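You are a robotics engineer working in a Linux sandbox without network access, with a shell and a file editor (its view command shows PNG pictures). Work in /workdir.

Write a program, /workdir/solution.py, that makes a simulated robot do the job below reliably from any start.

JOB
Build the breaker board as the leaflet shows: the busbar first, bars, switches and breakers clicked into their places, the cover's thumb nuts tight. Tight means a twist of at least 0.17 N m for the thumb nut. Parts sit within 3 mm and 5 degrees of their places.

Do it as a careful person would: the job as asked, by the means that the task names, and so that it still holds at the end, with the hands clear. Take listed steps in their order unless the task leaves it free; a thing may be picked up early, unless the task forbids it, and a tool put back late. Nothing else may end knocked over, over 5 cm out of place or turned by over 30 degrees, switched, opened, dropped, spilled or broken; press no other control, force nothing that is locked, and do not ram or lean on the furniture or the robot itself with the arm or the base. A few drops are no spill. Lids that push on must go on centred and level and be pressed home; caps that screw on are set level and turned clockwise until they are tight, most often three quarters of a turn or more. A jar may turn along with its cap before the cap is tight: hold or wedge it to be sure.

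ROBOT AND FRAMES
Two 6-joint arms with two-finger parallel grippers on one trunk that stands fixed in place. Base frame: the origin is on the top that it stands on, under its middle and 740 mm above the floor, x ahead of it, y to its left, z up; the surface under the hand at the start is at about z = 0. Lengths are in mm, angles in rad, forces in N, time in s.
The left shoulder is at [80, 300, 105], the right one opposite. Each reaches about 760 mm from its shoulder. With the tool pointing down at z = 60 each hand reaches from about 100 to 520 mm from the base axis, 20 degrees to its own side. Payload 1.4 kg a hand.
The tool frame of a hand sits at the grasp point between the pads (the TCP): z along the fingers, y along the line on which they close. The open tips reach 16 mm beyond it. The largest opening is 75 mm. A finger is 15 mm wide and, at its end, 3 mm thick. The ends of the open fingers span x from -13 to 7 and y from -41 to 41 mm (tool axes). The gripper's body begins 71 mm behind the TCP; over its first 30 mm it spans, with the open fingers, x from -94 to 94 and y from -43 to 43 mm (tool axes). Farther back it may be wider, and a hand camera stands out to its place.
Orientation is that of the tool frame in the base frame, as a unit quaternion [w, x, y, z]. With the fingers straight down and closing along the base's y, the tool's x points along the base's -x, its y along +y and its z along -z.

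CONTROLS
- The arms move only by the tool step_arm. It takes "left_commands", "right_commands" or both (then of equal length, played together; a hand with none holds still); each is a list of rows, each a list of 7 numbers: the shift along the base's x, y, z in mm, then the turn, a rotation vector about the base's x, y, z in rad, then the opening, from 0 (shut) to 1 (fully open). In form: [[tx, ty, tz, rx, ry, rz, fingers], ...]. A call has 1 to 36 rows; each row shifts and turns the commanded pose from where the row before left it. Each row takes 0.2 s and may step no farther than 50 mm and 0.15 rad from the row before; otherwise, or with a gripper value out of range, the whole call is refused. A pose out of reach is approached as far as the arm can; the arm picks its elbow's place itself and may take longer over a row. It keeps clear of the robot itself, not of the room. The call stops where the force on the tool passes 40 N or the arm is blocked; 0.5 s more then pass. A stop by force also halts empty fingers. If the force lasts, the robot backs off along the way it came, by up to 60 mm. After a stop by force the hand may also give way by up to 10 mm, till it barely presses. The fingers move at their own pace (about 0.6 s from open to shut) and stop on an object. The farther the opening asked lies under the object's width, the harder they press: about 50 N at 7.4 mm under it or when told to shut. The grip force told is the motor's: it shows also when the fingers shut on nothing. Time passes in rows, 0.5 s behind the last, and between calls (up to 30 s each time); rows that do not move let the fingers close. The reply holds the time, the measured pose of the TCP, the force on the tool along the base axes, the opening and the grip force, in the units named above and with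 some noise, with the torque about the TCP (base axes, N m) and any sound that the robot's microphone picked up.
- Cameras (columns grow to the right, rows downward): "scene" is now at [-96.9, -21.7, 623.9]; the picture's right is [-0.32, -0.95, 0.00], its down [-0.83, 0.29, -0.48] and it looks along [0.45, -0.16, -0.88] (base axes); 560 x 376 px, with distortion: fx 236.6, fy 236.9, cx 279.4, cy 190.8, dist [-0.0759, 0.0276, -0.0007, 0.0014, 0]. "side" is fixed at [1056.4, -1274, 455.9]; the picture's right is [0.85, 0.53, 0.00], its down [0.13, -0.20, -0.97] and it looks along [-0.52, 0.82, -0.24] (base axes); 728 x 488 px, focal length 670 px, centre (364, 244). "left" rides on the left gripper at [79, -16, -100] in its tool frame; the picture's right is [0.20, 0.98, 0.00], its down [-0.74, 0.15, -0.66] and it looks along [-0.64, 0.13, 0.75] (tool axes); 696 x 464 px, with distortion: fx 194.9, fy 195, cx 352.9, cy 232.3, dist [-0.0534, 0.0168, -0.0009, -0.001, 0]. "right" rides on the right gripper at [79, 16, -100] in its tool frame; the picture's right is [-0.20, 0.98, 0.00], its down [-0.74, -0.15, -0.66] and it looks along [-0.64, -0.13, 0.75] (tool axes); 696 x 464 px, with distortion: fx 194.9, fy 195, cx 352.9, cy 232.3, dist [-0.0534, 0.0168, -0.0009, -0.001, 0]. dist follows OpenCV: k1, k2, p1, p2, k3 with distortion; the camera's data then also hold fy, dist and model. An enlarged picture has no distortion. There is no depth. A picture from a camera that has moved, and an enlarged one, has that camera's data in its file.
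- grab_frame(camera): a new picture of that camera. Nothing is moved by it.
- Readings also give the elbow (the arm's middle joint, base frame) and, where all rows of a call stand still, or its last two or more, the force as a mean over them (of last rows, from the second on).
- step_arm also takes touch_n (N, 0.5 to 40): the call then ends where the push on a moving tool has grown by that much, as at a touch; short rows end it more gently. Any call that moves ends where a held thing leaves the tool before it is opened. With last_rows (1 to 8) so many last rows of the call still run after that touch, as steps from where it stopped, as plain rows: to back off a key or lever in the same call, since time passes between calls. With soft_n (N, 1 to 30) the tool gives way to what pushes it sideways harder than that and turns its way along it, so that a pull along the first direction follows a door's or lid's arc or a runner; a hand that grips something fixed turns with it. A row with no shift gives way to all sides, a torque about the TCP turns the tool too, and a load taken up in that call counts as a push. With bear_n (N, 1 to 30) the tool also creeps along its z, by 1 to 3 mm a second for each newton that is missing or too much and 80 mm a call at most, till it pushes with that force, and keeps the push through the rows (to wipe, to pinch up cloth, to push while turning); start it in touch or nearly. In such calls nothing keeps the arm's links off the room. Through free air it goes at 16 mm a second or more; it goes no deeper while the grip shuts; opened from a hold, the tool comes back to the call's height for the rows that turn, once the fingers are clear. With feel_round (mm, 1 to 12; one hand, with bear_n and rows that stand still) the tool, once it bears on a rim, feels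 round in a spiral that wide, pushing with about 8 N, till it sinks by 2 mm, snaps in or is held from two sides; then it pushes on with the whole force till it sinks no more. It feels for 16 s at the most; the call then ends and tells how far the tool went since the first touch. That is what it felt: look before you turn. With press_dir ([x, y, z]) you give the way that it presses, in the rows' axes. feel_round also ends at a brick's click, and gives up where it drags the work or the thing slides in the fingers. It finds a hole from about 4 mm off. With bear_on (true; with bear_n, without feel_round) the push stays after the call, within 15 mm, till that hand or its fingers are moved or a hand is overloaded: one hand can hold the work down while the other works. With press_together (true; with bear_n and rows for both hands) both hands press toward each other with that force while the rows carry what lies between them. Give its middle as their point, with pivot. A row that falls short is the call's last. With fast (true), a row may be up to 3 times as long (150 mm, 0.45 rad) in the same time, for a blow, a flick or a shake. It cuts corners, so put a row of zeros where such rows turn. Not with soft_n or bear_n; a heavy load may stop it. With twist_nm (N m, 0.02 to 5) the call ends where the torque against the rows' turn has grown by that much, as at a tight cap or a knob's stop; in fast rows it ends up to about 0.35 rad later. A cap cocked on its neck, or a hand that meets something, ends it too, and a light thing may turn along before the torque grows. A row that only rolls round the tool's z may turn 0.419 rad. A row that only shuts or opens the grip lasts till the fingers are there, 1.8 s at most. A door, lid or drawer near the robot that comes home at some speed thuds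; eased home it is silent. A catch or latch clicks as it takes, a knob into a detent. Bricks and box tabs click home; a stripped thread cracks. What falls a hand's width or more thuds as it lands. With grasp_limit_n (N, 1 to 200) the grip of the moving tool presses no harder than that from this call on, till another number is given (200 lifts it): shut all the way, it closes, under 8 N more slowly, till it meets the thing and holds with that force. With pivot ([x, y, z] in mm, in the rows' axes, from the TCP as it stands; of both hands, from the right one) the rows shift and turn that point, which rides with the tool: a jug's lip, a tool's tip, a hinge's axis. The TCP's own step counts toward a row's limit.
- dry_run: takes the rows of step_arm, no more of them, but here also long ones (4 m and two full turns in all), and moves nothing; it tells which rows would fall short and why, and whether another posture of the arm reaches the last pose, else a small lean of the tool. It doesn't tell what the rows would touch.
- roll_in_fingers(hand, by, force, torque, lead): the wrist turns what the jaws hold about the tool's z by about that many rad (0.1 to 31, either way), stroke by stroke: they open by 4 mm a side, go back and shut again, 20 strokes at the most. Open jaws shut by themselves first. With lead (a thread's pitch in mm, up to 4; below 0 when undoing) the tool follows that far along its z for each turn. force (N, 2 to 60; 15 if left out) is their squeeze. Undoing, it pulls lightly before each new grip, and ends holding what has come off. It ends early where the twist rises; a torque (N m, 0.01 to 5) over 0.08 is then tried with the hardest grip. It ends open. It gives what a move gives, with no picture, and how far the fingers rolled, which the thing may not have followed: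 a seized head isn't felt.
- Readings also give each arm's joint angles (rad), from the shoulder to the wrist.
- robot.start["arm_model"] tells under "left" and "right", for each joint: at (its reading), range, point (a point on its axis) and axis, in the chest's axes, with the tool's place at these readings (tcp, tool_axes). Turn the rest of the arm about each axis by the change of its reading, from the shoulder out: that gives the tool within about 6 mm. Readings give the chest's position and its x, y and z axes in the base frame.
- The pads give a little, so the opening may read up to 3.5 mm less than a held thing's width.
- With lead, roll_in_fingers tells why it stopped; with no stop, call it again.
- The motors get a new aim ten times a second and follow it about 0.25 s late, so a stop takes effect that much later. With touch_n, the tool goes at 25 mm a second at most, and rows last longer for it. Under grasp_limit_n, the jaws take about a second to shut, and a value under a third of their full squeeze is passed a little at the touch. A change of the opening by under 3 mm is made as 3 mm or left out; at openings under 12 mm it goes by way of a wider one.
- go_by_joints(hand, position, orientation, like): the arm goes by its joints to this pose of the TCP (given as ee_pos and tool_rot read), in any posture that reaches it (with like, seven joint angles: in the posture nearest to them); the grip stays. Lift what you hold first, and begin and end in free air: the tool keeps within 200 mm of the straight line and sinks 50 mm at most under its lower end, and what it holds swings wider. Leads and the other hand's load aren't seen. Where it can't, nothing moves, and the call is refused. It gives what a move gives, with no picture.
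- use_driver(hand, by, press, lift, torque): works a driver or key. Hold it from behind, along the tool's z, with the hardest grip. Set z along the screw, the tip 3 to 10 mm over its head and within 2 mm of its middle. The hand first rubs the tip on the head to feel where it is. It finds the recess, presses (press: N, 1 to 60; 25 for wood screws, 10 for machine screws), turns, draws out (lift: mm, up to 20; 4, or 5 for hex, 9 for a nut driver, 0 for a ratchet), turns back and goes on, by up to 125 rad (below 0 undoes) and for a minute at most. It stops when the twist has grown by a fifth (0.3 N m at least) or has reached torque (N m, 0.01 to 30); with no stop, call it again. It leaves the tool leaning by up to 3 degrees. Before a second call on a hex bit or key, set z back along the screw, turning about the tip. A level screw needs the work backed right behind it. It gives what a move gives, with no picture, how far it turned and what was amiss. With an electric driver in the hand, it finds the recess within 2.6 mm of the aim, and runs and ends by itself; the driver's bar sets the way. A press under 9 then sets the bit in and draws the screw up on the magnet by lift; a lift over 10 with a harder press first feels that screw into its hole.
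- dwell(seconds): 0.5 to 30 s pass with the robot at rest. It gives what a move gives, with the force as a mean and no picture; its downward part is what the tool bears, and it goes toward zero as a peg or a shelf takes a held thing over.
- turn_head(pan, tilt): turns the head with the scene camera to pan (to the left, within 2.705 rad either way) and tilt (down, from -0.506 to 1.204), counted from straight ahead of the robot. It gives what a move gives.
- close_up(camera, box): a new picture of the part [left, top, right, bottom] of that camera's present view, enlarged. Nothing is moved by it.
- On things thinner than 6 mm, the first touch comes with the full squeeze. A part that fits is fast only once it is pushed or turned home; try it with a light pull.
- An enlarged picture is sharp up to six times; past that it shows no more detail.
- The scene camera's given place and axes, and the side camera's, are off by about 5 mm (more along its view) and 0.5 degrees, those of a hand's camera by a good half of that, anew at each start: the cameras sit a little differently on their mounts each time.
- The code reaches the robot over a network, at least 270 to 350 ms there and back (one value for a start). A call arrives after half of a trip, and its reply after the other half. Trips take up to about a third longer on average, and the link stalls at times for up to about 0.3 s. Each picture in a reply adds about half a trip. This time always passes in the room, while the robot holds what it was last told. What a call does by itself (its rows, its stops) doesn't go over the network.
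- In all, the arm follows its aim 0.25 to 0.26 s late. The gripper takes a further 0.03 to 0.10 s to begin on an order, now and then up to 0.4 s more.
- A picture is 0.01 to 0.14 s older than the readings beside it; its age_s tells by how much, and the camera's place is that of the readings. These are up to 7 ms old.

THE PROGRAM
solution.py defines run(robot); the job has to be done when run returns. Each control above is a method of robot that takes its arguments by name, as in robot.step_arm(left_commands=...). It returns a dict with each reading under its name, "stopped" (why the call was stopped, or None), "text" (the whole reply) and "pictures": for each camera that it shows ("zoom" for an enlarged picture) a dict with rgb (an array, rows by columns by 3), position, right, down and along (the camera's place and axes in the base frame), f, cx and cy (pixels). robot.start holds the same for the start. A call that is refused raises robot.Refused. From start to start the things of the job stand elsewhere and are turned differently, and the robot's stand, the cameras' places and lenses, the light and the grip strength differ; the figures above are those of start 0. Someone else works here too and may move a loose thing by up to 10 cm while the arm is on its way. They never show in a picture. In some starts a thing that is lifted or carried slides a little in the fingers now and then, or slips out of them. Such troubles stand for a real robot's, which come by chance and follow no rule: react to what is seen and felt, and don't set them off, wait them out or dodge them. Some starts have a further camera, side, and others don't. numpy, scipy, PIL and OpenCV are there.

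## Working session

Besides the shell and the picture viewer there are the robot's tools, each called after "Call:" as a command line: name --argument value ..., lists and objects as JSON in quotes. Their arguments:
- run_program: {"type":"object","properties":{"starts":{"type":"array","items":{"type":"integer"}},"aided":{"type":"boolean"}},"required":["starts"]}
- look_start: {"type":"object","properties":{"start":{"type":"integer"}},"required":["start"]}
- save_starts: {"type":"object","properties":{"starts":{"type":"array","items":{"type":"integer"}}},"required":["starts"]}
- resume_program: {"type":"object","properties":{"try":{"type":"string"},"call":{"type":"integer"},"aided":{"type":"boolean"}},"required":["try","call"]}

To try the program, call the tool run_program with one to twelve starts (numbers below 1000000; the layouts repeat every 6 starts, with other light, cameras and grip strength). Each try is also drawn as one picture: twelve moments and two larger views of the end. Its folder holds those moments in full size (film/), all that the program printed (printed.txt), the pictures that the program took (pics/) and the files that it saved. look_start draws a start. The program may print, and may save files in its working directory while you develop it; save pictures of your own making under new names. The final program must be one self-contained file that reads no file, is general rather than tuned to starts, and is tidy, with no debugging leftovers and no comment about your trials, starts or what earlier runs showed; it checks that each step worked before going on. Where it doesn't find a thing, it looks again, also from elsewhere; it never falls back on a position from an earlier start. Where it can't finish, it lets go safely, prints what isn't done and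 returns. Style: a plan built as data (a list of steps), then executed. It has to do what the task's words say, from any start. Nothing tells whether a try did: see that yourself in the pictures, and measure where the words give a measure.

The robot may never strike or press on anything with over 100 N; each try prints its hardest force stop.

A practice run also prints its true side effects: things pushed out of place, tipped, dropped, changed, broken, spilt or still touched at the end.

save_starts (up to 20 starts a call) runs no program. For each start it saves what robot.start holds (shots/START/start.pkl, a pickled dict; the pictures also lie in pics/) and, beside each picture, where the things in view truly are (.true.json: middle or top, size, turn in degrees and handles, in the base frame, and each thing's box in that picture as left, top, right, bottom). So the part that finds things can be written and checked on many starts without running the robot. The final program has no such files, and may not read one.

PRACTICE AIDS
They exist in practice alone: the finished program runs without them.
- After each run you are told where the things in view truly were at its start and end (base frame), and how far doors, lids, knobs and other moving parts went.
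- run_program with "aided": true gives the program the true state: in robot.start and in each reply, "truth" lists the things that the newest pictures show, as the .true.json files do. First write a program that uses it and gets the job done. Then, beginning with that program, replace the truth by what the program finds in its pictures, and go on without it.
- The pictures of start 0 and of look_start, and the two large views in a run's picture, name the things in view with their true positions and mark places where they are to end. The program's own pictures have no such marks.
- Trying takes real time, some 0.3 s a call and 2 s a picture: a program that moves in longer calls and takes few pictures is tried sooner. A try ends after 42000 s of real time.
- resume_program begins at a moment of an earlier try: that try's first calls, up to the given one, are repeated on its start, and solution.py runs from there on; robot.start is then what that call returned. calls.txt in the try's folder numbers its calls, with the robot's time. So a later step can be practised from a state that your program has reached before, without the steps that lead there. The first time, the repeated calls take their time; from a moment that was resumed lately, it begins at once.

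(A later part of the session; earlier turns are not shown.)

```bash
cd /workdir && cat src/e_arm.py src/f_world.py
```

```text
# ---------------------------------------------------------------- arms

FRICTION = vec(4, 22, 16, 13, 14, 14) / 1000       # how far each joint trails its command, rad
STIFFNESS = vec(80, 85, 72, 10, 10, 10) * 1000     # N mm / rad
FULL_OPENING = 75.0


class Trouble(Exception):
    """A step cannot be done this way."""


def tool_reading(reply, side):
    w, x, y, z = reply[side + '_tool_rot']
    return pose(Rotation.from_quat([x, y, z, w]).as_matrix(), reply[side + '_ee_pos'])


def zoom_on(robot, camera, view, points, most):
    """An enlarged picture of the part of a view that holds these points."""
    pixels = view.project(points)
    size = vec(view.width, view.height)
    half = size / 2 * min(1.0, max(1 / most, (np.ptp(pixels, axis=0) / size).max()))
    middle = np.clip((pixels.min(0) + pixels.max(0)) / 2, half, size - half)
    frame = [float(v) for v in (*np.maximum(middle - half, 0), *np.minimum(middle + half, size))]
    zoom = View(robot.close_up(camera=camera, box=frame)['pictures']['zoom'])
    zoom.T = view.T @ inv(view.told) @ zoom.told
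    return zoom


def panorama(robot, camera, T=None):
    """All that a camera sees, put together from nine enlarged pictures."""
    frame = View(robot.grab_frame(camera=camera)['pictures'][camera])
    tiles = []
    for i, j in sorted(itertools.product(range(3), repeat=2), key=lambda ij: abs(ij[0] - 1) + abs(ij[1] - 1)):
        part = (0.32 * vec(i, j, i, j) + (0, 0, 0.36, 0.36)) * ([frame.width, frame.height] * 2)
        tiles.append(robot.close_up(camera=camera, box=[float(v) for v in part.round(1)])['pictures']['zoom'])
    view = stitched(tiles)
    if T is not None:
        view.T = T @ inv(frame.told) @ view.told
    return view


class Arm:
    """One arm. It learns from its camera how its readings err, and leads its joints through their friction."""

    def __init__(self, robot, side):
        self.robot, self.side = robot, side
        self.chain = Chain(robot.start['arm_model'][side], vec(*robot.start['chest position']))
        self.mount = inv(tool_reading(robot.start, side)) @ View(robot.start['pictures'][side]).told
        self.eyes = []                              # where the camera was told to be, in the tool's frame as read
        self.errors = np.zeros(15)                  # six joints, the base's shift, the tool's shift and turn
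        self.spread = np.diag(np.r_[[0.015, 0.015, 0.015, 0.04, 0.04, 0.04], [8, 8, 2], np.zeros(6)] ** 2)
        self.lag = np.zeros(6)                      # command less reading, joint by joint
        self.grip = FULL_OPENING
        self.held, self.grasp, self.width_held = None, None, 0.0
        self.heard = collections.Counter()          # 'snap' as a catch takes, 'pop' as one lets go
        self.q = None
        self.read(robot.start)
        self.forget(1.0)
        self.home = self.q.copy()

    def read(self, reply):
        coarse = vec(*reply[self.side + '_joint angles'])[Chain.USED]
        T, J = self.chain.jacobian(coarse)
        fine = J[:3] * 0.0003 ** 2
        miss = vec(*reply[self.side + '_ee_pos']) - T[:3, 3]
        q = coarse + fine.T @ np.linalg.solve(fine @ J[:3].T + 0.1 ** 2 * np.eye(3), miss)
        if self.q is not None:
            self.forget(np.abs(q - self.q).max())
        self.q, self.reading = q, tool_reading(reply, self.side)
        self.stopped = bool(reply.get('stopped')) or 'hand out of reach' in reply.get('text', '')
        self.force = vec(*reply.get(self.side + '_mean force', reply[self.side + '_wrist_force']))
        self.torque = vec(*reply[self.side + '_torque'])
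        self.opening = reply[self.side + '_width']
        self.heard.update(re.findall('snap|pop', str(reply.get('heard'))))
        if self.held:
            self.held.T = self.tool() @ self.held.in_hand

    def forget(self, turned):
        """What was learned about the tool's local error fades as the joints turn."""
        keep = math.exp(-turned / 0.6 - 0.01)
        fade = np.r_[np.ones(9), np.full(6, keep)]
        self.errors *= fade
        self.spread *= np.outer(fade, fade)
        self.spread[9:, 9:] += (1 - keep ** 2) * doubt(1.5, 0.5)

    def tool(self, q=None):
        """Where the tool truly is."""
        T = self.chain.forward((self.q if q is None else q) + self.errors[:6])
        return moved(T, self.errors[6:9] + self.errors[9:12], self.errors[12:])

    def angles(self, T, near=None):
        """The readings at which the tool truly has the pose T."""
        bare = moved(T, -self.errors[6:9] - self.errors[9:12], -self.errors[12:])
        q = self.chain.inverse(bare, None if near is None else near + self.errors[:6])
        return None if q is None else q - self.errors[:6]

    def influence(self, point):
        """How the errors shift and turn a point that rides with the tool."""
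        T, J = self.chain.jacobian(self.q + self.errors[:6])
        carry = np.eye(6)
        carry[:3, 3:] = -skew(point - T[:3, 3])
        return carry @ np.hstack([J, np.eye(6)[:, :3], np.eye(6)])

    def hold(self, thing, grasp):
        self.held, self.grasp, self.width_held = thing, grasp, self.opening
        thing.in_hand = inv(self.tool()) @ thing.T

    def bodies(self):
        T = self.tool()
        return [(fingers_shape(round(self.opening)), T), (palm_shape(self.side), T)]

    def skeleton(self, q):
        """Points along the links, from the shoulder to the fingers."""
        T, points, _ = self.chain.links(q)
        joints = np.vstack([points[1:5], T[:3, 3]])
        return np.linspace(joints[:-1], joints[1:], 7).reshape(-1, 3)

    def room(self, T, near=None):
        """How far from their limits the joints are at a pose of the tool; below 0 where it is out of reach."""
        return self.chain.room(self.angles(T, near))

    def inward(self, T):
        return unit((self.chain.points[0] - T[:3, 3]) * (1, 1, 0))

    def lifted(self, T, height, near=None):
        """The pose so much higher; at the edge of its reach the tool leans outward as well."""
        axis = np.cross(UP, self.inward(T))
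        poses = (moved(T, height * UP, axis * lean) for lean in np.arange(0, 0.5, 0.035))
        return next((P for P in poses if self.room(P, near) > 0.025), T)

    def snap(self, *regions, most=4):
        """A picture from the hand once it has come to rest, and an enlarged one of each set of points."""
        for count in range(5):
            view = View(self.robot.grab_frame(camera=self.side)['pictures'][self.side])
            self.eyes.append((inv(self.reading) @ view.told)[:3, 3])
            usual = np.linalg.norm(self.eyes[-1] - np.median(self.eyes, axis=0)) < 1.1
            if usual or count and np.linalg.norm(self.eyes[-1] - self.eyes[-2]) < 0.3:
                break
            self.squeeze(self.grip)
        view.T = self.tool() @ self.mount
        return [view] + [zoom_on(self.robot, self.side, view, points, most) for points in regions]

    def play(self, aims, grips=None, rest=1, free=True, **options):
        """Commands these joint angles one after the other."""
        expected, aim = self.q, self.q + self.lag
        grips = [self.grip] * len(aims) if grips is None else grips
        rows, T = [], self.chain.forward(aim)
        for aim, self.grip in zip(aims, grips):
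            goal = self.chain.forward(aim)
            d, w = gap(T, goal)
            count = int(max(np.linalg.norm(d) / 48, np.linalg.norm(w) / 0.145)) + 1
            rows += [[*map(float, d / count), *map(float, w / count), self.grip / FULL_OPENING]] * count
            T, expected = goal, np.clip(expected, aim - FRICTION, aim + FRICTION)
        rows += [[0.0] * 6 + [self.grip / FULL_OPENING]] * rest
        trust = np.clip(0.5 + 4 * np.ptp([self.q + self.lag, *aims], axis=0), 0, 0.9)
        for first in range(0, len(rows), 36):
            self.read(self.robot.step_arm(**{self.side + '_commands': rows[first:first + 36]}, **options))
            if self.stopped:
                self.lag = np.zeros(6)
            if self.held and self.opening < self.width_held - 3:
                self.held = None
                raise Trouble('a part has slipped out of the fingers')
            if self.stopped:
                return
        self.lag = aim - self.q
        if free:
            self.lag = np.clip(self.lag + trust * (self.q - expected), -1.6 * FRICTION, 1.6 * FRICTION)

    def deflection(self, force=(0, 0, 0), torque=(0, 0, 0)):
        """How far the commands must lead the joints for the tool to exert this force (N) and torque (N m)."""
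        return self.chain.jacobian(self.q)[1].T @ np.r_[force, 1000 * np.asarray(torque)] / STIFFNESS

    def lead(self, route):
        """Commands for a route of joint angles, each ahead of its joint by the friction."""
        lag, last, aims = np.clip(self.lag, -FRICTION, FRICTION), self.q.copy(), []
        for q in route:
            moving = np.abs(q - last) > 0.002
            lag = np.where(moving, FRICTION * np.sign(q - last), lag)
            last = np.where(moving, q, last)
            aims.append(last + lag)
        return aims

    def line(self, goal, step):
        """The joint angles along a straight line from the tool to the goal."""
        here, q, route = self.tool(), self.q, []
        d, w = gap(here, goal)
        count = int(max(np.linalg.norm(d), 300 * np.linalg.norm(w)) / step) + 1
        for k in range(count):
            q = self.angles(between(here, goal, (k + 1) / count), q)
            if self.chain.room(q) < -0.03:
                raise Trouble('the hand does not reach there')
            route.append(q)
        return route

    def slide(self, goal, step=12, **options):
        self.play(self.lead(self.line(goal, step)), **options)

    def rise(self, height):
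        self.slide(self.lifted(self.tool(), height, self.q), 8)

    def squeeze(self, opening):
        self.play([self.q + self.lag], [min(opening, FULL_OPENING)], rest=2, free=False)

    def tipped(self, q, rise):
        """The angles q with the shoulder alone turned so that the tool rises by so many mm."""
        rate = self.chain.jacobian(q)[1][2, 1]
        return q + np.eye(6)[1] * rise / rate

    def dip(self, depth, push=4.0):
        """Lowers the tool by the shoulder alone, which keeps its line best, till it is down or is pushed back."""
        goal = self.tool()[2, 3] - depth
        for _ in range(5):
            drop = min(self.tool()[2, 3] - goal, 13)
            step, lag = self.tipped(self.q, -drop) - self.q, 0.2 * self.lag
            lag[1] = max(FRICTION[1], self.lag[1] * np.sign(step[1])) * np.sign(step[1])
            rows = int(drop) // 2 + 1
            self.play([self.q + lag + step * (k + 1) / rows for k in range(rows)], rest=2, free=False)
            if self.tool()[2, 3] < goal + 1 or self.force[2] > push or self.stopped:
                break

    def press(self, force):
        self.play([self.q + self.deflection(force=-force * UP)], rest=2, free=False)

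    def twist(self, torque):
        """Twists clockwise about the upright, a little at a time; tells whether it meets with this torque."""
        for _ in range(6):
            lead = self.deflection(torque=min(self.torque[2] - 1.3 * torque, 0) * UP)
            self.play([self.q + self.lag + lead], rest=3, free=False)
            log('    twist', np.round(100 * self.torque), self.force)  #DBG
            if self.torque[2] > torque:
                return True
        return False

    def relax(self):
        self.play(np.linspace(self.q + self.lag, self.q, 7)[1:], rest=2, free=False)

    def line_up(self, goal, weights, above):
        """Settles so far above a goal that a dip will take the tool through it."""
        q = self.angles(goal, self.q)
        if self.chain.room(q) < 0:
            raise Trouble('the hand does not reach there')
        hover = self.tool(self.tipped(q, above))
        d, w = gap(self.tool(), hover)
        if np.linalg.norm(d) > 4 or np.linalg.norm(w) > 0.03:
            self.slide(hover, 6)
        swing = self.chain.jacobian(q)[1][:, 1]
        level = np.eye(6) - np.outer(swing / swing[2], np.eye(6)[2])
        return self.settle(hover, np.vstack([weights @ level, np.eye(6)[2] / (0.7 * above)]))

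    def settle(self, goal, weights, tries=16):
        """Nudges as few joints as it takes till the weighted miss from the goal is small; tells whether it is."""
        for k in range(tries + 1):
            miss = weights @ np.concatenate(gap(self.tool(), goal))
            if np.linalg.norm(miss) < max(1, 0.25 * (k - 2)):
                return True
            if k == tries or self.stopped or np.linalg.norm(self.force) > 16:
                return False
            J = weights @ self.chain.jacobian(self.q + self.errors[:6])[1]
            options = []
            for chosen in itertools.product((0, 1), repeat=6):
                A = J * chosen
                step = np.linalg.solve(A.T @ A + 100 * np.eye(6), A.T @ miss)
                scatter = 0.0015 ** 2 * (A * A).sum()
                options.append((((miss - A @ step) ** 2).sum() + scatter, chosen, step))
            _, chosen, step = min(options[1:], key=lambda option: option[0])
            way = np.sign(step)
            ahead = np.maximum(self.lag * way, 0.8 * FRICTION)
            self.play([self.q + np.where(chosen, step + way * ahead, 0.2 * self.lag)])


def tolerance(tool, frame, shifts, turns):
    """Weights for a miss of the tool, from what a frame that rides with it may be off: mm and degrees, own axes."""
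    carry = np.eye(6)
    carry[:3, 3:] = -skew(frame[:3, 3] - tool[:3, 3])
    own = np.kron(np.eye(2), frame[:3, :3].T)
    return np.diag(1 / np.r_[np.ones(3) * shifts, np.radians(np.ones(3) * turns)]) @ own @ carry


# ---------------------------------------------------------------- what stands where

WORK_AREA = ((-50, -650), (900, 350))
TABLE_SAMPLES = table_grid((100, -500), (600, 200), 10).reshape(-1, 3)
HEAD_POSES = [(-0.3, 1.05), (-0.7, 0.95), (0.2, 0.95)]
MAP_CELL = 10


class Thing:
    """A rigid thing, where it is thought to be, and how surely."""

    def __init__(self, kind, T, shifts, turns):
        self.kind, self.shape = kind, kind.shape
        self.in_hand, self.shifted, self.hemmed_in, self.on_board = None, False, False, False
        self.rest_at(T, shifts, turns)

    def rest_at(self, T, shifts, turns):
        """It rests at this pose, give or take so many mm and degrees along the table."""
        self.T, self.cov = T, doubt((shifts, shifts, min(shifts, 0.3)), (min(turns, 0.2), min(turns, 0.2), turns))

    def upright(self):
        return self.T[2, 2] > 0.8

    def corners(self, margin=0.0):
        spans = zip(self.shape.low - margin, self.shape.high + margin)
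        return apply(self.T, list(itertools.product(*spans)))

    def regions(self, margin):
        """What to enlarge to see it well: all of a small thing, both ends of a long one."""
        if self.shape.high[0] < 50:
            return [self.corners(margin)]
        spans = list(zip(self.shape.low - margin, self.shape.high + margin))[1:]
        return [apply(self.T, list(itertools.product((end - 25, end + 25), *spans))) for end in (-75, 75)]


class World:
    """The things on the table and the two arms."""

    def __init__(self, robot, wanted):
        self.robot = robot
        self.arms = [Arm(robot, side) for side in ('right', 'left')]
        self.arms[0].home[0] -= 1.1 * self.arms[0].chain.axes[0][2]
        self.stand = stand_shape()
        self.wanted = collections.Counter(wanted)   # the loose things by kind
        self.board, self.fixed, self.loose = None, [], []
        self.built = []                             # the names and places of the parts that are built in
        self.handled = None                         # the kind that was taken last, and so may have fallen
        self.elbow_room = None
        self.blanks = []                            # the poses of things that were not found or reached there
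        self.mishaps = []                           # the sides and tool poses of moves that went wrong

    def bodies(self, *leave_out):
        return [(self.stand, np.eye(4))] + [(t.shape, t.T) for t in self.fixed + self.loose if t not in leave_out]

    def hiding(self, *things):
        """All that may stand between a camera and these things."""
        return self.bodies(*things) + [body for arm in self.arms for body in arm.bodies()]

    def handiest(self, tool):
        return max(self.arms, key=lambda arm: arm.room(tool))

    def missing(self):
        return self.wanted - collections.Counter(t.kind.name for t in self.loose)

    def build_in(self, thing, place, merge):
        """A part has reached its place on the board; a merged one becomes part of the board's shape."""
        self.loose.remove(thing)
        self.wanted[thing.kind.name] -= 1
        self.built.append((thing.kind.name, place))
        if merge:
            self.board.shape = Shape(self.board.shape.solids + [s.shifted(place) for s in thing.shape.solids], 3.0)
        else:
            thing.rest_at(self.board.T @ shift(*place), 0.5, 0.3)
            self.fixed.append(thing)

    # ---- looking over the table

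    def head_view(self, pan, tilt):
        self.robot.turn_head(pan=pan, tilt=tilt)
        view = panorama(self.robot, 'scene')
        view.even_out(TABLE_SAMPLES)
        return view

    def find_fixed(self, view):
        """The leaflet and the board. The board's pose as the head sees it defines the frame of all else."""
        for kind in (KINDS['leaflet'], KINDS['board']):
            if not any(t.kind is kind for t in self.fixed):
                fits = spot(view, kind, kind.rests[0], WORK_AREA, self.hiding())
                log('find', kind.name, [round(f.score, 2) for f in fits])  #DBG
                if fits and fits[0].score > kind.least_afar:
                    self.fixed.append(Thing(kind, kind.levelled(fits[0].T), 0.02, 0.01))
        self.board = next((t for t in self.fixed if t.kind.name == 'board'), None)

    def find_loose(self, view):
        """First what stands upright, then what may have fallen over."""
        for fallen, kind in itertools.product((False, True), KINDS.values()):
            while self.missing()[kind.name] and (fallen or kind is not self.handled):
                rests = kind.rests if fallen else kind.rests[:1]
                fits = [f for rest in rests for f in spot(view, kind, rest, WORK_AREA, self.hiding())]
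                log('find', kind.name, [(round(f.score, 2), f.T[:2, 3].round().tolist(), f.T[2, :3].round().tolist()) for f in best_first(fits)[:3]])  #DBG
                fits = [f for f in fits if f.score > kind.least_afar and self.may_stand(kind, f.T[:3, 3])]
                if not fits:
                    break
                T = max(fits, key=self.credit).T
                self.loose.append(Thing(kind, kind.levelled(T), 4, 1.5 if kind.folds < 3 else 12))

    def may_stand(self, kind, point):
        """Whether a part could be at this point: off the robot's own feet, and about within its reach."""
        far = min(np.linalg.norm((point - arm.chain.points[0])[:2]) for arm in self.arms)
        return self.stand.distance(point[None])[0] > 8 and far < 700 + kind.shape.radius

    def credit(self, fit):
        """A match counts for less where a hand has looked or reached for the like in vain."""
        return fit.score * 0.5 ** sum(np.linalg.norm(gap(fit.T, T)[0]) < 25 for T in self.blanks)

    def map_table(self, view):
        """Notes how far each place is from the table's edges and from things that are no part of the job."""
        places = table_grid(*WORK_AREA, MAP_CELL)
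        rays = places.reshape(-1, 3) - view.T[:3, 3]
        owner = cast(self.bodies(), view.T[:3, 3], rays / np.linalg.norm(rays, axis=1, keepdims=True))[3]
        known = cv2.dilate((owner >= 0).reshape(places.shape[:2]).astype(np.uint8), np.ones((3, 3)))
        free = np.pad(cv2.medianBlur((bare_table(view, places) | known).astype(np.uint8), 3), 1)
        self.elbow_room = MAP_CELL * cv2.distanceTransform(free, cv2.DIST_L2, 3)[1:-1, 1:-1]

    def shun(self, point):
        """Nothing more is to be put down round this point."""
        apart = np.linalg.norm(table_grid(*WORK_AREA, MAP_CELL) - point, axis=2)
        self.elbow_room = np.minimum(self.elbow_room, apart - 40)

    def survey(self):
        """Finds everything anew; what stays missing is sought with the head turned elsewhere."""
        self.loose = [thing for thing in self.loose if thing.on_board]
        for head in HEAD_POSES:
            view = self.head_view(*head)
            self.find_fixed(view)
            self.find_loose(view)
            if head is HEAD_POSES[0]:
                self.map_table(view)
            if len(self.fixed) > 1 and not self.missing():
                return

    # ---- measuring with the hands' cameras

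    def find_mount(self, arm):
        """Measures where the hand's camera sits, by the open fingers in its picture."""
        fingers, T = fingers_shape(arm.opening, 1.0), arm.tool()
        views = arm.snap(apply(T, [(0, -40, 20), (0, 40, 20), (0, 0, -35)]), most=3.5)
        cov = doubt(3.5, 0.05) + doubt(0, 0.25, views[0].T[:3, 3] - T[:3, 3])
        starts = [T] + search(views[0], fingers, [T], cov, 16)
        rough = [fit_pose(views[:1], fingers, T, cov, start=S, reaches=(12, 8, 5, 3)) for S in starts]
        fit = best_first(fit_pose(views[1:], fingers, T, cov, start=f.T, reaches=(8, 5, 3)) for f in rough)[0]
        if fit.score > 0.3:
            arm.mount = inv(fit.T) @ views[0].T
        log('mount', arm.side, round(fit.score, 2), arm.mount[:3, 3])  #DBG
        return fit.score > 0.3

    def match(self, views, thing, cov, guesses=()):
        """Fits a thing near its expected pose; where that is unsure, several matches are weighed."""
        shape, others, wide = thing.shape, self.hiding(thing), views[0]
        far = np.linalg.norm(apply(thing.T, shape.middle) - wide.T[:3, 3])
        blur = math.sqrt(np.trace(cov[:3, :3])) / far
        fit_in = lambda some, start, *reaches: fit_pose(some, shape, thing.T, cov, others, start, reaches, 600)
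        starts = [thing.T, *guesses]
        if blur * wide.focal[0] > 3:
            slid = search(wide, shape, starts, cov, min(40, int(2.5 * blur * wide.focal[0])), others)
            fits = best_first(fit_in([wide], T, 10, 6, 3) for T in starts + slid)
            starts = [thing.T] + [f.T for f in fits[:2]]
            for view in views[1:2] if shape.radius < 70 else ():
                starts += search(view, shape, [thing.T], cov, min(70, int(2.5 * blur * view.focal[0])), others, 2)
            fits = best_first(fit_in(views, T, 10, 6, 4, 3) for T in distinct(starts))
            if fits and thing.kind.period:
                starts = [fits[0].T @ shift(k * thing.kind.period, 0, 0) for k in (-2, -1, 1, 2)]
                fits += best_first(fit_in(views, T, 7, 4, 3) for T in starts)
            if len(fits) > 1:
                misses = [np.concatenate(gap(thing.T, f.T)) for f in fits]
                doubts = 4 * discord(wide, shape, [f.T for f in fits], others)
                doubts += [miss @ np.linalg.solve(cov, miss) / 120 for miss in misses]
                fits = [fits[np.argmax(np.exp(-doubts) * [f.score for f in fits])]]
        else:
            fits = best_first(fit_in([wide], T, 5, 3) for T in starts)
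            fits = best_first(fit_in(views, f.T, 7, 4, 3) for f in fits[:1])
        log('   match', thing.kind.name, [(round(f.score, 2), f.count) for f in fits[:1]], fits and d6(thing.T, fits[0].T))  #DBG
        return fits[0] if fits and fits[0].score > thing.kind.least_near else None

    def sight(self, arm, views, thing):
        """Finds a resting thing in the hand's pictures, and corrects both its pose and the arm's errors."""
        H = arm.influence(thing.T[:3, 3])
        prior = H @ arm.spread @ H.T + thing.cov
        fit = self.match(views, thing, prior)
        if fit is None:
            return None
        loose, sharp = np.linalg.inv(prior), np.linalg.inv(fit.cov)
        temper = np.linalg.inv(np.eye(6) + (sharp - loose) @ doubt(0.12, 0.08))
        after = np.linalg.inv(loose + temper @ (sharp - loose))
        offset = after @ temper @ sharp @ np.concatenate(gap(thing.T, fit.T))
        if offset @ loose @ offset > 60 and thing in self.loose:
            log('   surprise', round(offset @ loose @ offset))  #DBG
            return None
        gain = arm.spread @ H.T @ loose
        arm.errors -= gain @ offset
        arm.spread -= gain @ (prior - after) @ gain.T
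        own = thing.cov @ loose @ offset
        thing.T = moved(thing.T, own[:3], own[3:])
        if arm.held:
            arm.held.T = arm.tool() @ arm.held.in_hand
        for view in views:
            view.T = arm.tool() @ arm.mount
        return fit

    def sight_held(self, arm, views, slip, guesses=()):
        """Measures how the held thing sits between the fingers; it may have slid by about 2 * slip mm."""
        thing, T = arm.held, arm.tool()
        axes = np.kron(np.eye(2), T[:3, :3])
        pivot = T[:3, :3].T @ (apply(T, (0, 0, 10)) - thing.T[:3, 3])
        cov = axes @ doubt((2 * slip, 0.7, 2 * slip), (1.0, 3 * slip, 1.0), pivot) @ axes.T
        fit = self.match(views, thing, cov, guesses)
        if fit:
            thing.T, thing.in_hand = fit.T, inv(T) @ fit.T
        return fit
```

```bash
cd /workdir && cat src/g_plan.py src/i_job.py
```

```text
# ---------------------------------------------------------------- finding grasps, free places and ways

APPROACH = 45.0
JAW_PLAY, TIGHT_PLAY = 16.0, 7.0


def nearness(shape, T, bodies, enough):
    """The distance from a posed shape to the bodies and to the table, up to 'enough'."""
    for other, at in bodies:
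        enough = separation(shape, T, other, at, enough)
    return enough


def shortfall(value, least, ample):
    """A cost that grows from 0 to 4 as a margin shrinks from ample to the least that will do."""
    return math.inf if value < least else 4 * max(0.0, (ample - value) / (ample - least))


def posture_cost(world, arm, q, tool):
    """How near a posture comes to the other arm at rest, and to poses at which something has gone wrong."""
    other = next(a for a in world.arms if a is not arm)
    apart = np.linalg.norm(arm.skeleton(q)[:, None] - other.skeleton(other.home), axis=2).min()
    misses = [gap(tool, T) for side, T in world.mishaps if side == arm.side]
    failures = sum(np.linalg.norm(d) < 30 and np.linalg.norm(w) < 0.3 for d, w in misses)
    return shortfall(apart, 165, 200) + (3 * failures if failures < 2 else math.inf)


def share_seen(shape, T, eye, bodies):
    """How much of a posed shape the bodies leave in sight."""
    rays = apply(T, shape.skin[::len(shape.skin) // 30 + 1]) - eye
    far = np.linalg.norm(rays, axis=1)
    return np.mean(cast(bodies, eye, rays / far[:, None])[0] > far - 1)


def pick_cost(world, arm, thing, T, grasp):
    """How awkward it is to take the thing, or to leave it, at the pose T with this grasp."""
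    tool = T @ grasp.T
    q = arm.angles(tool) if grasp.suits(T) else None
    cost = shortfall(arm.chain.room(q), 0.03, 0.15)
    if cost == math.inf:
        return cost
    back = tool @ shift(0, 0, -APPROACH)
    cost += shortfall(arm.room(back, q), 0.02, 0.06)
    cost += posture_cost(world, arm, q, tool)
    if cost == math.inf:
        return cost
    others, palm = world.bodies(thing), palm_shape(arm.side)
    fingers = fingers_shape(round(grasp.width + JAW_PLAY))
    for at in (tool, back):
        cost += shortfall(nearness(fingers, at, others, 8), 2.5, 8)
        cost += shortfall(nearness(palm, at, others + [(thing.shape, T)], min(20, height_of(palm, at))), 6, 20)
    return cost + shortfall(share_seen(thing.shape, T, (back @ arm.mount)[:3, 3], others), 0.3, 0.85)


def seat_cost(world, arm, thing, tool, width, approach):
    """How awkward it is to work at this pose of the tool, and to come to it from so far away."""
    q, above = arm.angles(tool), moved(tool, approach)
    cost = shortfall(arm.chain.room(q), 0.06, 0.25)
    if cost < math.inf:
        cost += shortfall(arm.room(above, q), 0.03, 0.1)
    if cost < math.inf:
        others = world.bodies(thing)
        cost += shortfall(nearness(palm_shape(arm.side), tool, others, 18), 6, 18)
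        cost += shortfall(nearness(fingers_shape(round(width + 8)), tool, others, 0.5), 0, 0.5)
    return cost


Option = collections.namedtuple('Option', 'cost arm grasp start end')


def cheapest(options):
    return min((o for o in options if o.cost < math.inf), key=lambda o: o.cost, default=None)


def fittings(world, thing, seat, approach):
    """The arms and grasps with which a thing can be put into its place, the best first."""
    found = []
    for arm, grasp in itertools.product(world.arms, thing.kind.fitting):
        ends = [seat @ twin for twin in thing.kind.twins]
        found.append(cheapest(Option(grasp.cost + seat_cost(world, arm, thing, end @ grasp.T, grasp.width, approach),
                                     arm, grasp, None, end) for end in ends))
    return sorted(filter(None, found), key=lambda o: o.cost)


def taking(world, thing, T, option):
    """The option with the best of the thing's like poses at T to start from."""
    return cheapest(option._replace(cost=option.cost + pick_cost(world, option.arm, thing, T @ twin, option.grasp),
                                    start=T @ twin) for twin in thing.kind.twins)


def direct_move(world, thing, options):
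    best = None
    for option in options:
        if best is None or option.cost < best.cost:
            best = cheapest(filter(None, [best, taking(world, thing, thing.T, option)]))
    return best


def free_places(world, thing):
    """Points of the table with room for the thing, the nearest first."""
    places = table_grid(*WORK_AREA, MAP_CELL)[::3, ::3]
    size = np.linalg.norm(thing.shape.high[:2])
    places = places[world.elbow_room[::3, ::3] > size + 10]
    room = np.min([shape.distance(apply(inv(T), places + 8 * UP)) for shape, T in world.bodies(thing)], axis=0)
    places = places[room > thing.shape.high[:2].min() + 30]
    for other in world.loose:
        if other.hemmed_in and other is not thing:
            places = places[np.linalg.norm(places - other.T[:3, 3], axis=1) > 190]
    return places[np.argsort(np.linalg.norm(places - thing.T[:3, 3], axis=1))]


def best_place(world, thing, holds, rest, next_holds, worst):
    """The best hold and free place to put a thing into one of its rests, and to take it again from there."""
    best, tried = Option(math.inf, None, None, None, None), 0
    shoulder = (next_holds or holds)[0].arm.chain.points[0]
    for place in free_places(world, thing):
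        out = place - shoulder
        if not 190 < np.linalg.norm(out[:2]) < 480:
            continue
        for swing in sorted(np.arange(-6, 7) / 2, key=abs):
            end = flat_pose(*place[:2], math.atan2(out[1], out[0]) + swing) @ rest
            cost = shortfall(nearness(thing.shape, end, world.bodies(thing), 40), 18, 40) + tried / 10
            cost += np.linalg.norm(place - thing.T[:3, 3]) / 150
            if cost < math.inf and next_holds:
                cost += min(worst, *(2 * pick_cost(world, o.arm, thing, end, o.grasp) for o in next_holds))
            for hold in holds:
                if cost + hold.cost < best.cost:
                    total = cost + hold.cost + pick_cost(world, hold.arm, thing, end, hold.grasp)
                    total += shortfall(600 - np.linalg.norm((place - hold.arm.chain.points[0])[:2]), 0, 100)
                    best = min(best, hold._replace(cost=total, end=end), key=lambda o: o.cost)
        tried += 1
        if best.cost < holds[0].cost + tried / 10:
            break
    return cheapest([best])


def setting_down(world, thing, holds, then=()):
    """How to put a thing down: upright for the options 'then', or else lying so that it can be stood up next."""
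    kind = thing.kind
    for rest in kind.rests:
        usable = sorted((hold for hold in holds if hold.grasp.suits(rest)), key=lambda o: o.cost)[:6]
        if rest is not kind.rests[0]:
            then = [Option(0, arm, grasp, None, None) for arm in world.arms for grasp in kind.moving
                    if grasp.suits(rest) and grasp.suits(kind.rests[0])]
        move = usable and best_place(world, thing, usable, rest, then, math.inf if thing.upright() else 6)
        if move or thing.upright() and then:
            return move or None


def shifting_move(world, thing, then=()):
    """A move that brings the thing to where the options 'then' can take it, or a stage nearer to that."""
    holds = [taking(world, thing, thing.T, Option(grasp.cost, arm, grasp, None, None))
             for grasp in thing.kind.moving for arm in world.arms]
    return setting_down(world, thing, list(filter(None, holds)), then)


def clearing_move(world, thing):
    """The nearest neighbour of a thing that can be shifted away from it, and the move that does so."""
    thing.hemmed_in = True
    apart = lambda other: np.linalg.norm(gap(other.T, thing.T)[0])
    for other in sorted((t for t in world.loose if t is not thing and apart(t) < 190), key=apart):
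        move = shifting_move(world, other)
        if move:
            return move, other
    return None, None


def clearance(world, arm, q, enough=30.0):
    """How near the hand at the angles q, and its load, come to anything."""
    T = arm.tool(q)
    moving = [(fingers_shape(round(arm.grip if arm.held is None else arm.opening)), T), (palm_shape(arm.side), T)]
    if arm.held:
        moving.append((arm.held.shape, T @ arm.held.in_hand))
    others = world.bodies(arm.held) + [body for a in world.arms if a is not arm for body in a.bodies()]
    for shape, at in moving:
        enough = nearness(shape, at, others, min(enough, height_of(shape, at)))
    return enough


def way_up(arm, q, height):
    """The joint angles on the way straight up to a height; the tool leans outward where it must."""
    T = arm.tool(q)
    route, lean = [q], 0.0
    count = math.ceil((height - T[2, 3]) / 20)
    for k in range(count):
        while True:
            goal = moved(T, UP * (height - T[2, 3]) * (k + 1) / count, np.cross(UP, arm.inward(T)) * lean)
            q = arm.angles(goal, route[-1])
            if arm.chain.room(q) > min(0.06, arm.chain.room(route[0])):
                break
            lean += 0.035
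            if lean > 1.0:
                return None
        route.append(q)
    return route


def way_to(world, arm, end):
    """Up, across and down to the joint angles 'end', along the lowest way that keeps clear of everything."""
    margins = [min(22, clearance(world, arm, q)) for q in (arm.q, end)]
    lowest, ways = min(arm.tool()[2, 3], arm.tool(end)[2, 3]), []
    for height in (0, 70, 95, 120, 145, 170, 200, 230, 260, 300):
        if 0 < height < lowest + 8:
            continue
        up, down = way_up(arm, arm.q, height), way_up(arm, end, height)
        if not (up and down):
            continue
        count = int(np.abs((down[-1] - up[-1]) / (0.05, 0.05, 0.07, 0.1, 0.1, 0.1)).max()) + 1
        across = list(np.linspace(up[-1], down[-1], count + 1))
        needs = [(q, min(22, margins[0] + 3 * k, margins[1] + 3 * (count - k))) for k, q in enumerate(across)]
        needs += [(q, margin - 2) for route, margin in zip((up, down), margins) for q in route[1:-1]]
        spare = min(clearance(world, arm, q, need + 1) - need for q, need in needs)
        ways.append((spare, up[1:-1] + across + down[-2::-1]))
        if spare > -1:
            break
    spare, route = max(ways, key=lambda way: way[0], default=(-math.inf, None))
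    log('   travel', arm.side, arm.tool(end)[:3, 3].round(), 'height', height, 'spare', round(spare, 1), 'margins', np.round(margins))  #DBG
    if spare < -12:
        raise Trouble('there is no free way')
    return route


def travel(world, arm, end):
    if arm.chain.room(end) < 0:
        raise Trouble('the hand does not reach there')
    for _ in range(2):
        arm.play(arm.lead(way_to(world, arm, end)), rest=3)
        d, w = gap(arm.tool(), arm.tool(end))
        if np.linalg.norm(d) < 25 and np.linalg.norm(w) < 0.12:
            return
    raise Trouble('the arm was stopped on its way')


# ---------------------------------------------------------------- the job

Step = collections.namedtuple('Step', 'part place rise aside gates fasten force')

# place: on the board. rise, aside: where the part comes from. gates: heights over the place where it gets tight.
# force: how hard it is pressed down at the most, in N.
PLAN = [
    Step('busbar', (0, -36.4, 4), 40, 0, (10,), lay, 25),
    Step('blue neutral bar', (-48, 64, 18), 30, 0, (5.5,), click, 45),
    Step('green earth bar', (48, 64, 18), 30, 0, (5.5,), click, 45),
    Step('black main switch', (-72, 0, 25.5), 32, 5, (4.7,), click, 45),
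    Step('orange safety switch', (-36, 0, 25.5), 32, 6, (4.7,), click, 45),
    Step('red breaker', (-9, 0, 25.5), 32, 6, (4.7,), click, 45),
    Step('yellow breaker', (9, 0, 25.5), 32, 6, (4.7,), click, 45),
    Step('yellow breaker', (27, 0, 25.5), 32, 6, (4.7,), click, 45),
    Step('blue breaker', (45, 0, 25.5), 32, 6, (4.7,), click, 45),
    Step('blue breaker', (63, 0, 25.5), 32, 6, (4.7,), click, 45),
    Step('green breaker', (81, 0, 25.5), 32, 4, (16.2, 4.7), click, 45),
    Step('cover', (0, 0, 12.2), 100, 0, (18.5, 13.4, 9.8), lay, 10),
    Step('thumb nut', (-102, -62, 76.5), 30, 0, (11.5,), screw, 10),
    Step('thumb nut', (102, 62, 76.5), 30, 0, (11.5,), screw, 10),
]
ATTEMPTS = 8


def choose(world, step):
    """The part to take next and its move: into its place if that goes well, else to a handier spot."""
    things = [t for t in world.loose if t.kind.name == step.part]
    if not things:
        raise Trouble(f'no {step.part} is in sight')
    approach = world.board.T[:3, :3] @ (2 * step.aside, 0, step.rise)
    options = fittings(world, things[0], world.board.T @ shift(*step.place), approach)
    if not options:
        raise Trouble(f'the place of the {step.part} cannot be reached')
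    for thing in things:
        if thing.on_board:
            start = min((thing.T @ twin for twin in thing.kind.twins), key=lambda T: np.abs(T - options[0].end).sum())
            return options[0]._replace(start=start), thing, True
    moves = [(direct_move(world, t, options), t, True) for t in things]
    moves = [m for m in moves if m[0]]
    if not any(move.cost < options[0].cost + 5 or thing.shifted for move, thing, _ in moves):
        shifts = [(shifting_move(world, t, options[:1]), t, False) for t in things]
        moves += [(move._replace(cost=move.cost + 2), thing, False) for move, thing, _ in shifts if move]
    if moves:
        return min(moves, key=lambda m: m[0].cost)
    move, neighbour = clearing_move(world, things[0])
    if move is None:
        world.mishaps.clear()
        world.blanks.append(things[0].T)
        raise Trouble(f'the {step.part} cannot be grasped')
    return move, neighbour, False


def move_part(world, step):
    """Takes the step's part into its place, or to a spot from where that can be done."""
    move, thing, direct = choose(world, step)
    log('MOVE', thing.kind.name, thing.T[:2, 3], describe(move), 'direct' if direct else move.end[:2, 3])  #DBG
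    arm, in_place = move.arm, thing.on_board
    world.mishaps.append((arm.side, move.start @ move.grasp.T))
    take(world, thing, move)
    if not in_place:
        lift(world, arm)
    world.mishaps[-1] = (arm.side, move.end @ move.grasp.T)
    if direct:
        if not in_place:
            bring(world, arm, step, move.end)
        install(world, arm, step, move.end)
        check_seat(world, arm, thing, move.end)
        world.build_in(thing, step.place, thing.kind.name.endswith(('switch', 'breaker')))
    else:
        thing.shifted = True
        put_down(world, arm, move.end)
    world.mishaps.pop()


def carry_out(world, step):
    checkpoint(step)  #DBG
    for _ in range(10):
        if (step.part, step.place) not in world.built:
            move_part(world, step)
    if (step.part, step.place) not in world.built:
        raise Trouble(f'the {step.part} cannot be brought within reach')
    if step.fasten is click:
        press_home(world)


def withdraw(world):
    """Leaves both hands empty and clear of everything."""
    for arm in world.arms:
        if np.abs(arm.q - arm.home).max() > 0.1:
            if not arm.held:
                arm.squeeze(max(arm.grip, arm.opening + TIGHT_PLAY))
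            if arm.tool()[2, 3] < 200:
                arm.rise(25)
        if arm.held:
            move = setting_down(world, arm.held, [Option(0.0, arm, arm.grasp, None, None)])
            if move is None:
                raise Trouble(f'there is no room to put the {arm.held.kind.name} down')
            put_down(world, arm, move.end)
        park(world, arm)


def release(world):
    """The last resort: lowers what a hand still holds till it rests on something, and lets go."""
    for arm in world.arms:
        if arm.held:
            arm.slide(moved(arm.tool(), -(height_of(arm.held.shape, arm.held.T) + 5) * UP), touch_n=8)
            let_go(arm, JAW_PLAY)


def persist(world, action, *details):
    """Tries an action till it works, starting afresh each time; returns why it doesn't, or None."""
    for attempt in range(ATTEMPTS):
        try:
            if attempt:
                withdraw(world)
                world.survey()
            return action(world, *details)
        except (Trouble, world.robot.Refused) as trouble:
            log('TROUBLE', trouble)  #DBG
            reason = trouble
    return reason


def prepare(world):
    """Measures the hands' cameras, finds everything, and has a hand learn from the board how its readings err."""
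    if world.elbow_room is None:
        for arm in world.arms:
            world.find_mount(arm)
            park(world, arm)
        world.survey()
    if not world.board:
        raise Trouble('the board is not in sight')
    tool = world.board.T @ Grasp((0, 0, 110), 0, 0, 6, 0, 0).T
    arm = world.handiest(tool)
    go(world, arm, tool)
    sight_board(world, arm, arm.snap())


def execute(world, plan):
    """Does the steps in their order; returns why it stopped short, or None."""
    reason = persist(world, prepare)
    for step in plan:
        reason = reason or persist(world, carry_out, step)
    return reason


def run(robot):
    world = World(robot, [step.part for step in PLAN])
    reason = execute(world, PLAN)
    if persist(world, withdraw):
        with contextlib.suppress(Trouble, robot.Refused):
            release(world)
            withdraw(world)
    if reason:
        print(f'Not done, since {reason}:', ', '.join(step.part for step in PLAN[len(world.built):]))
```

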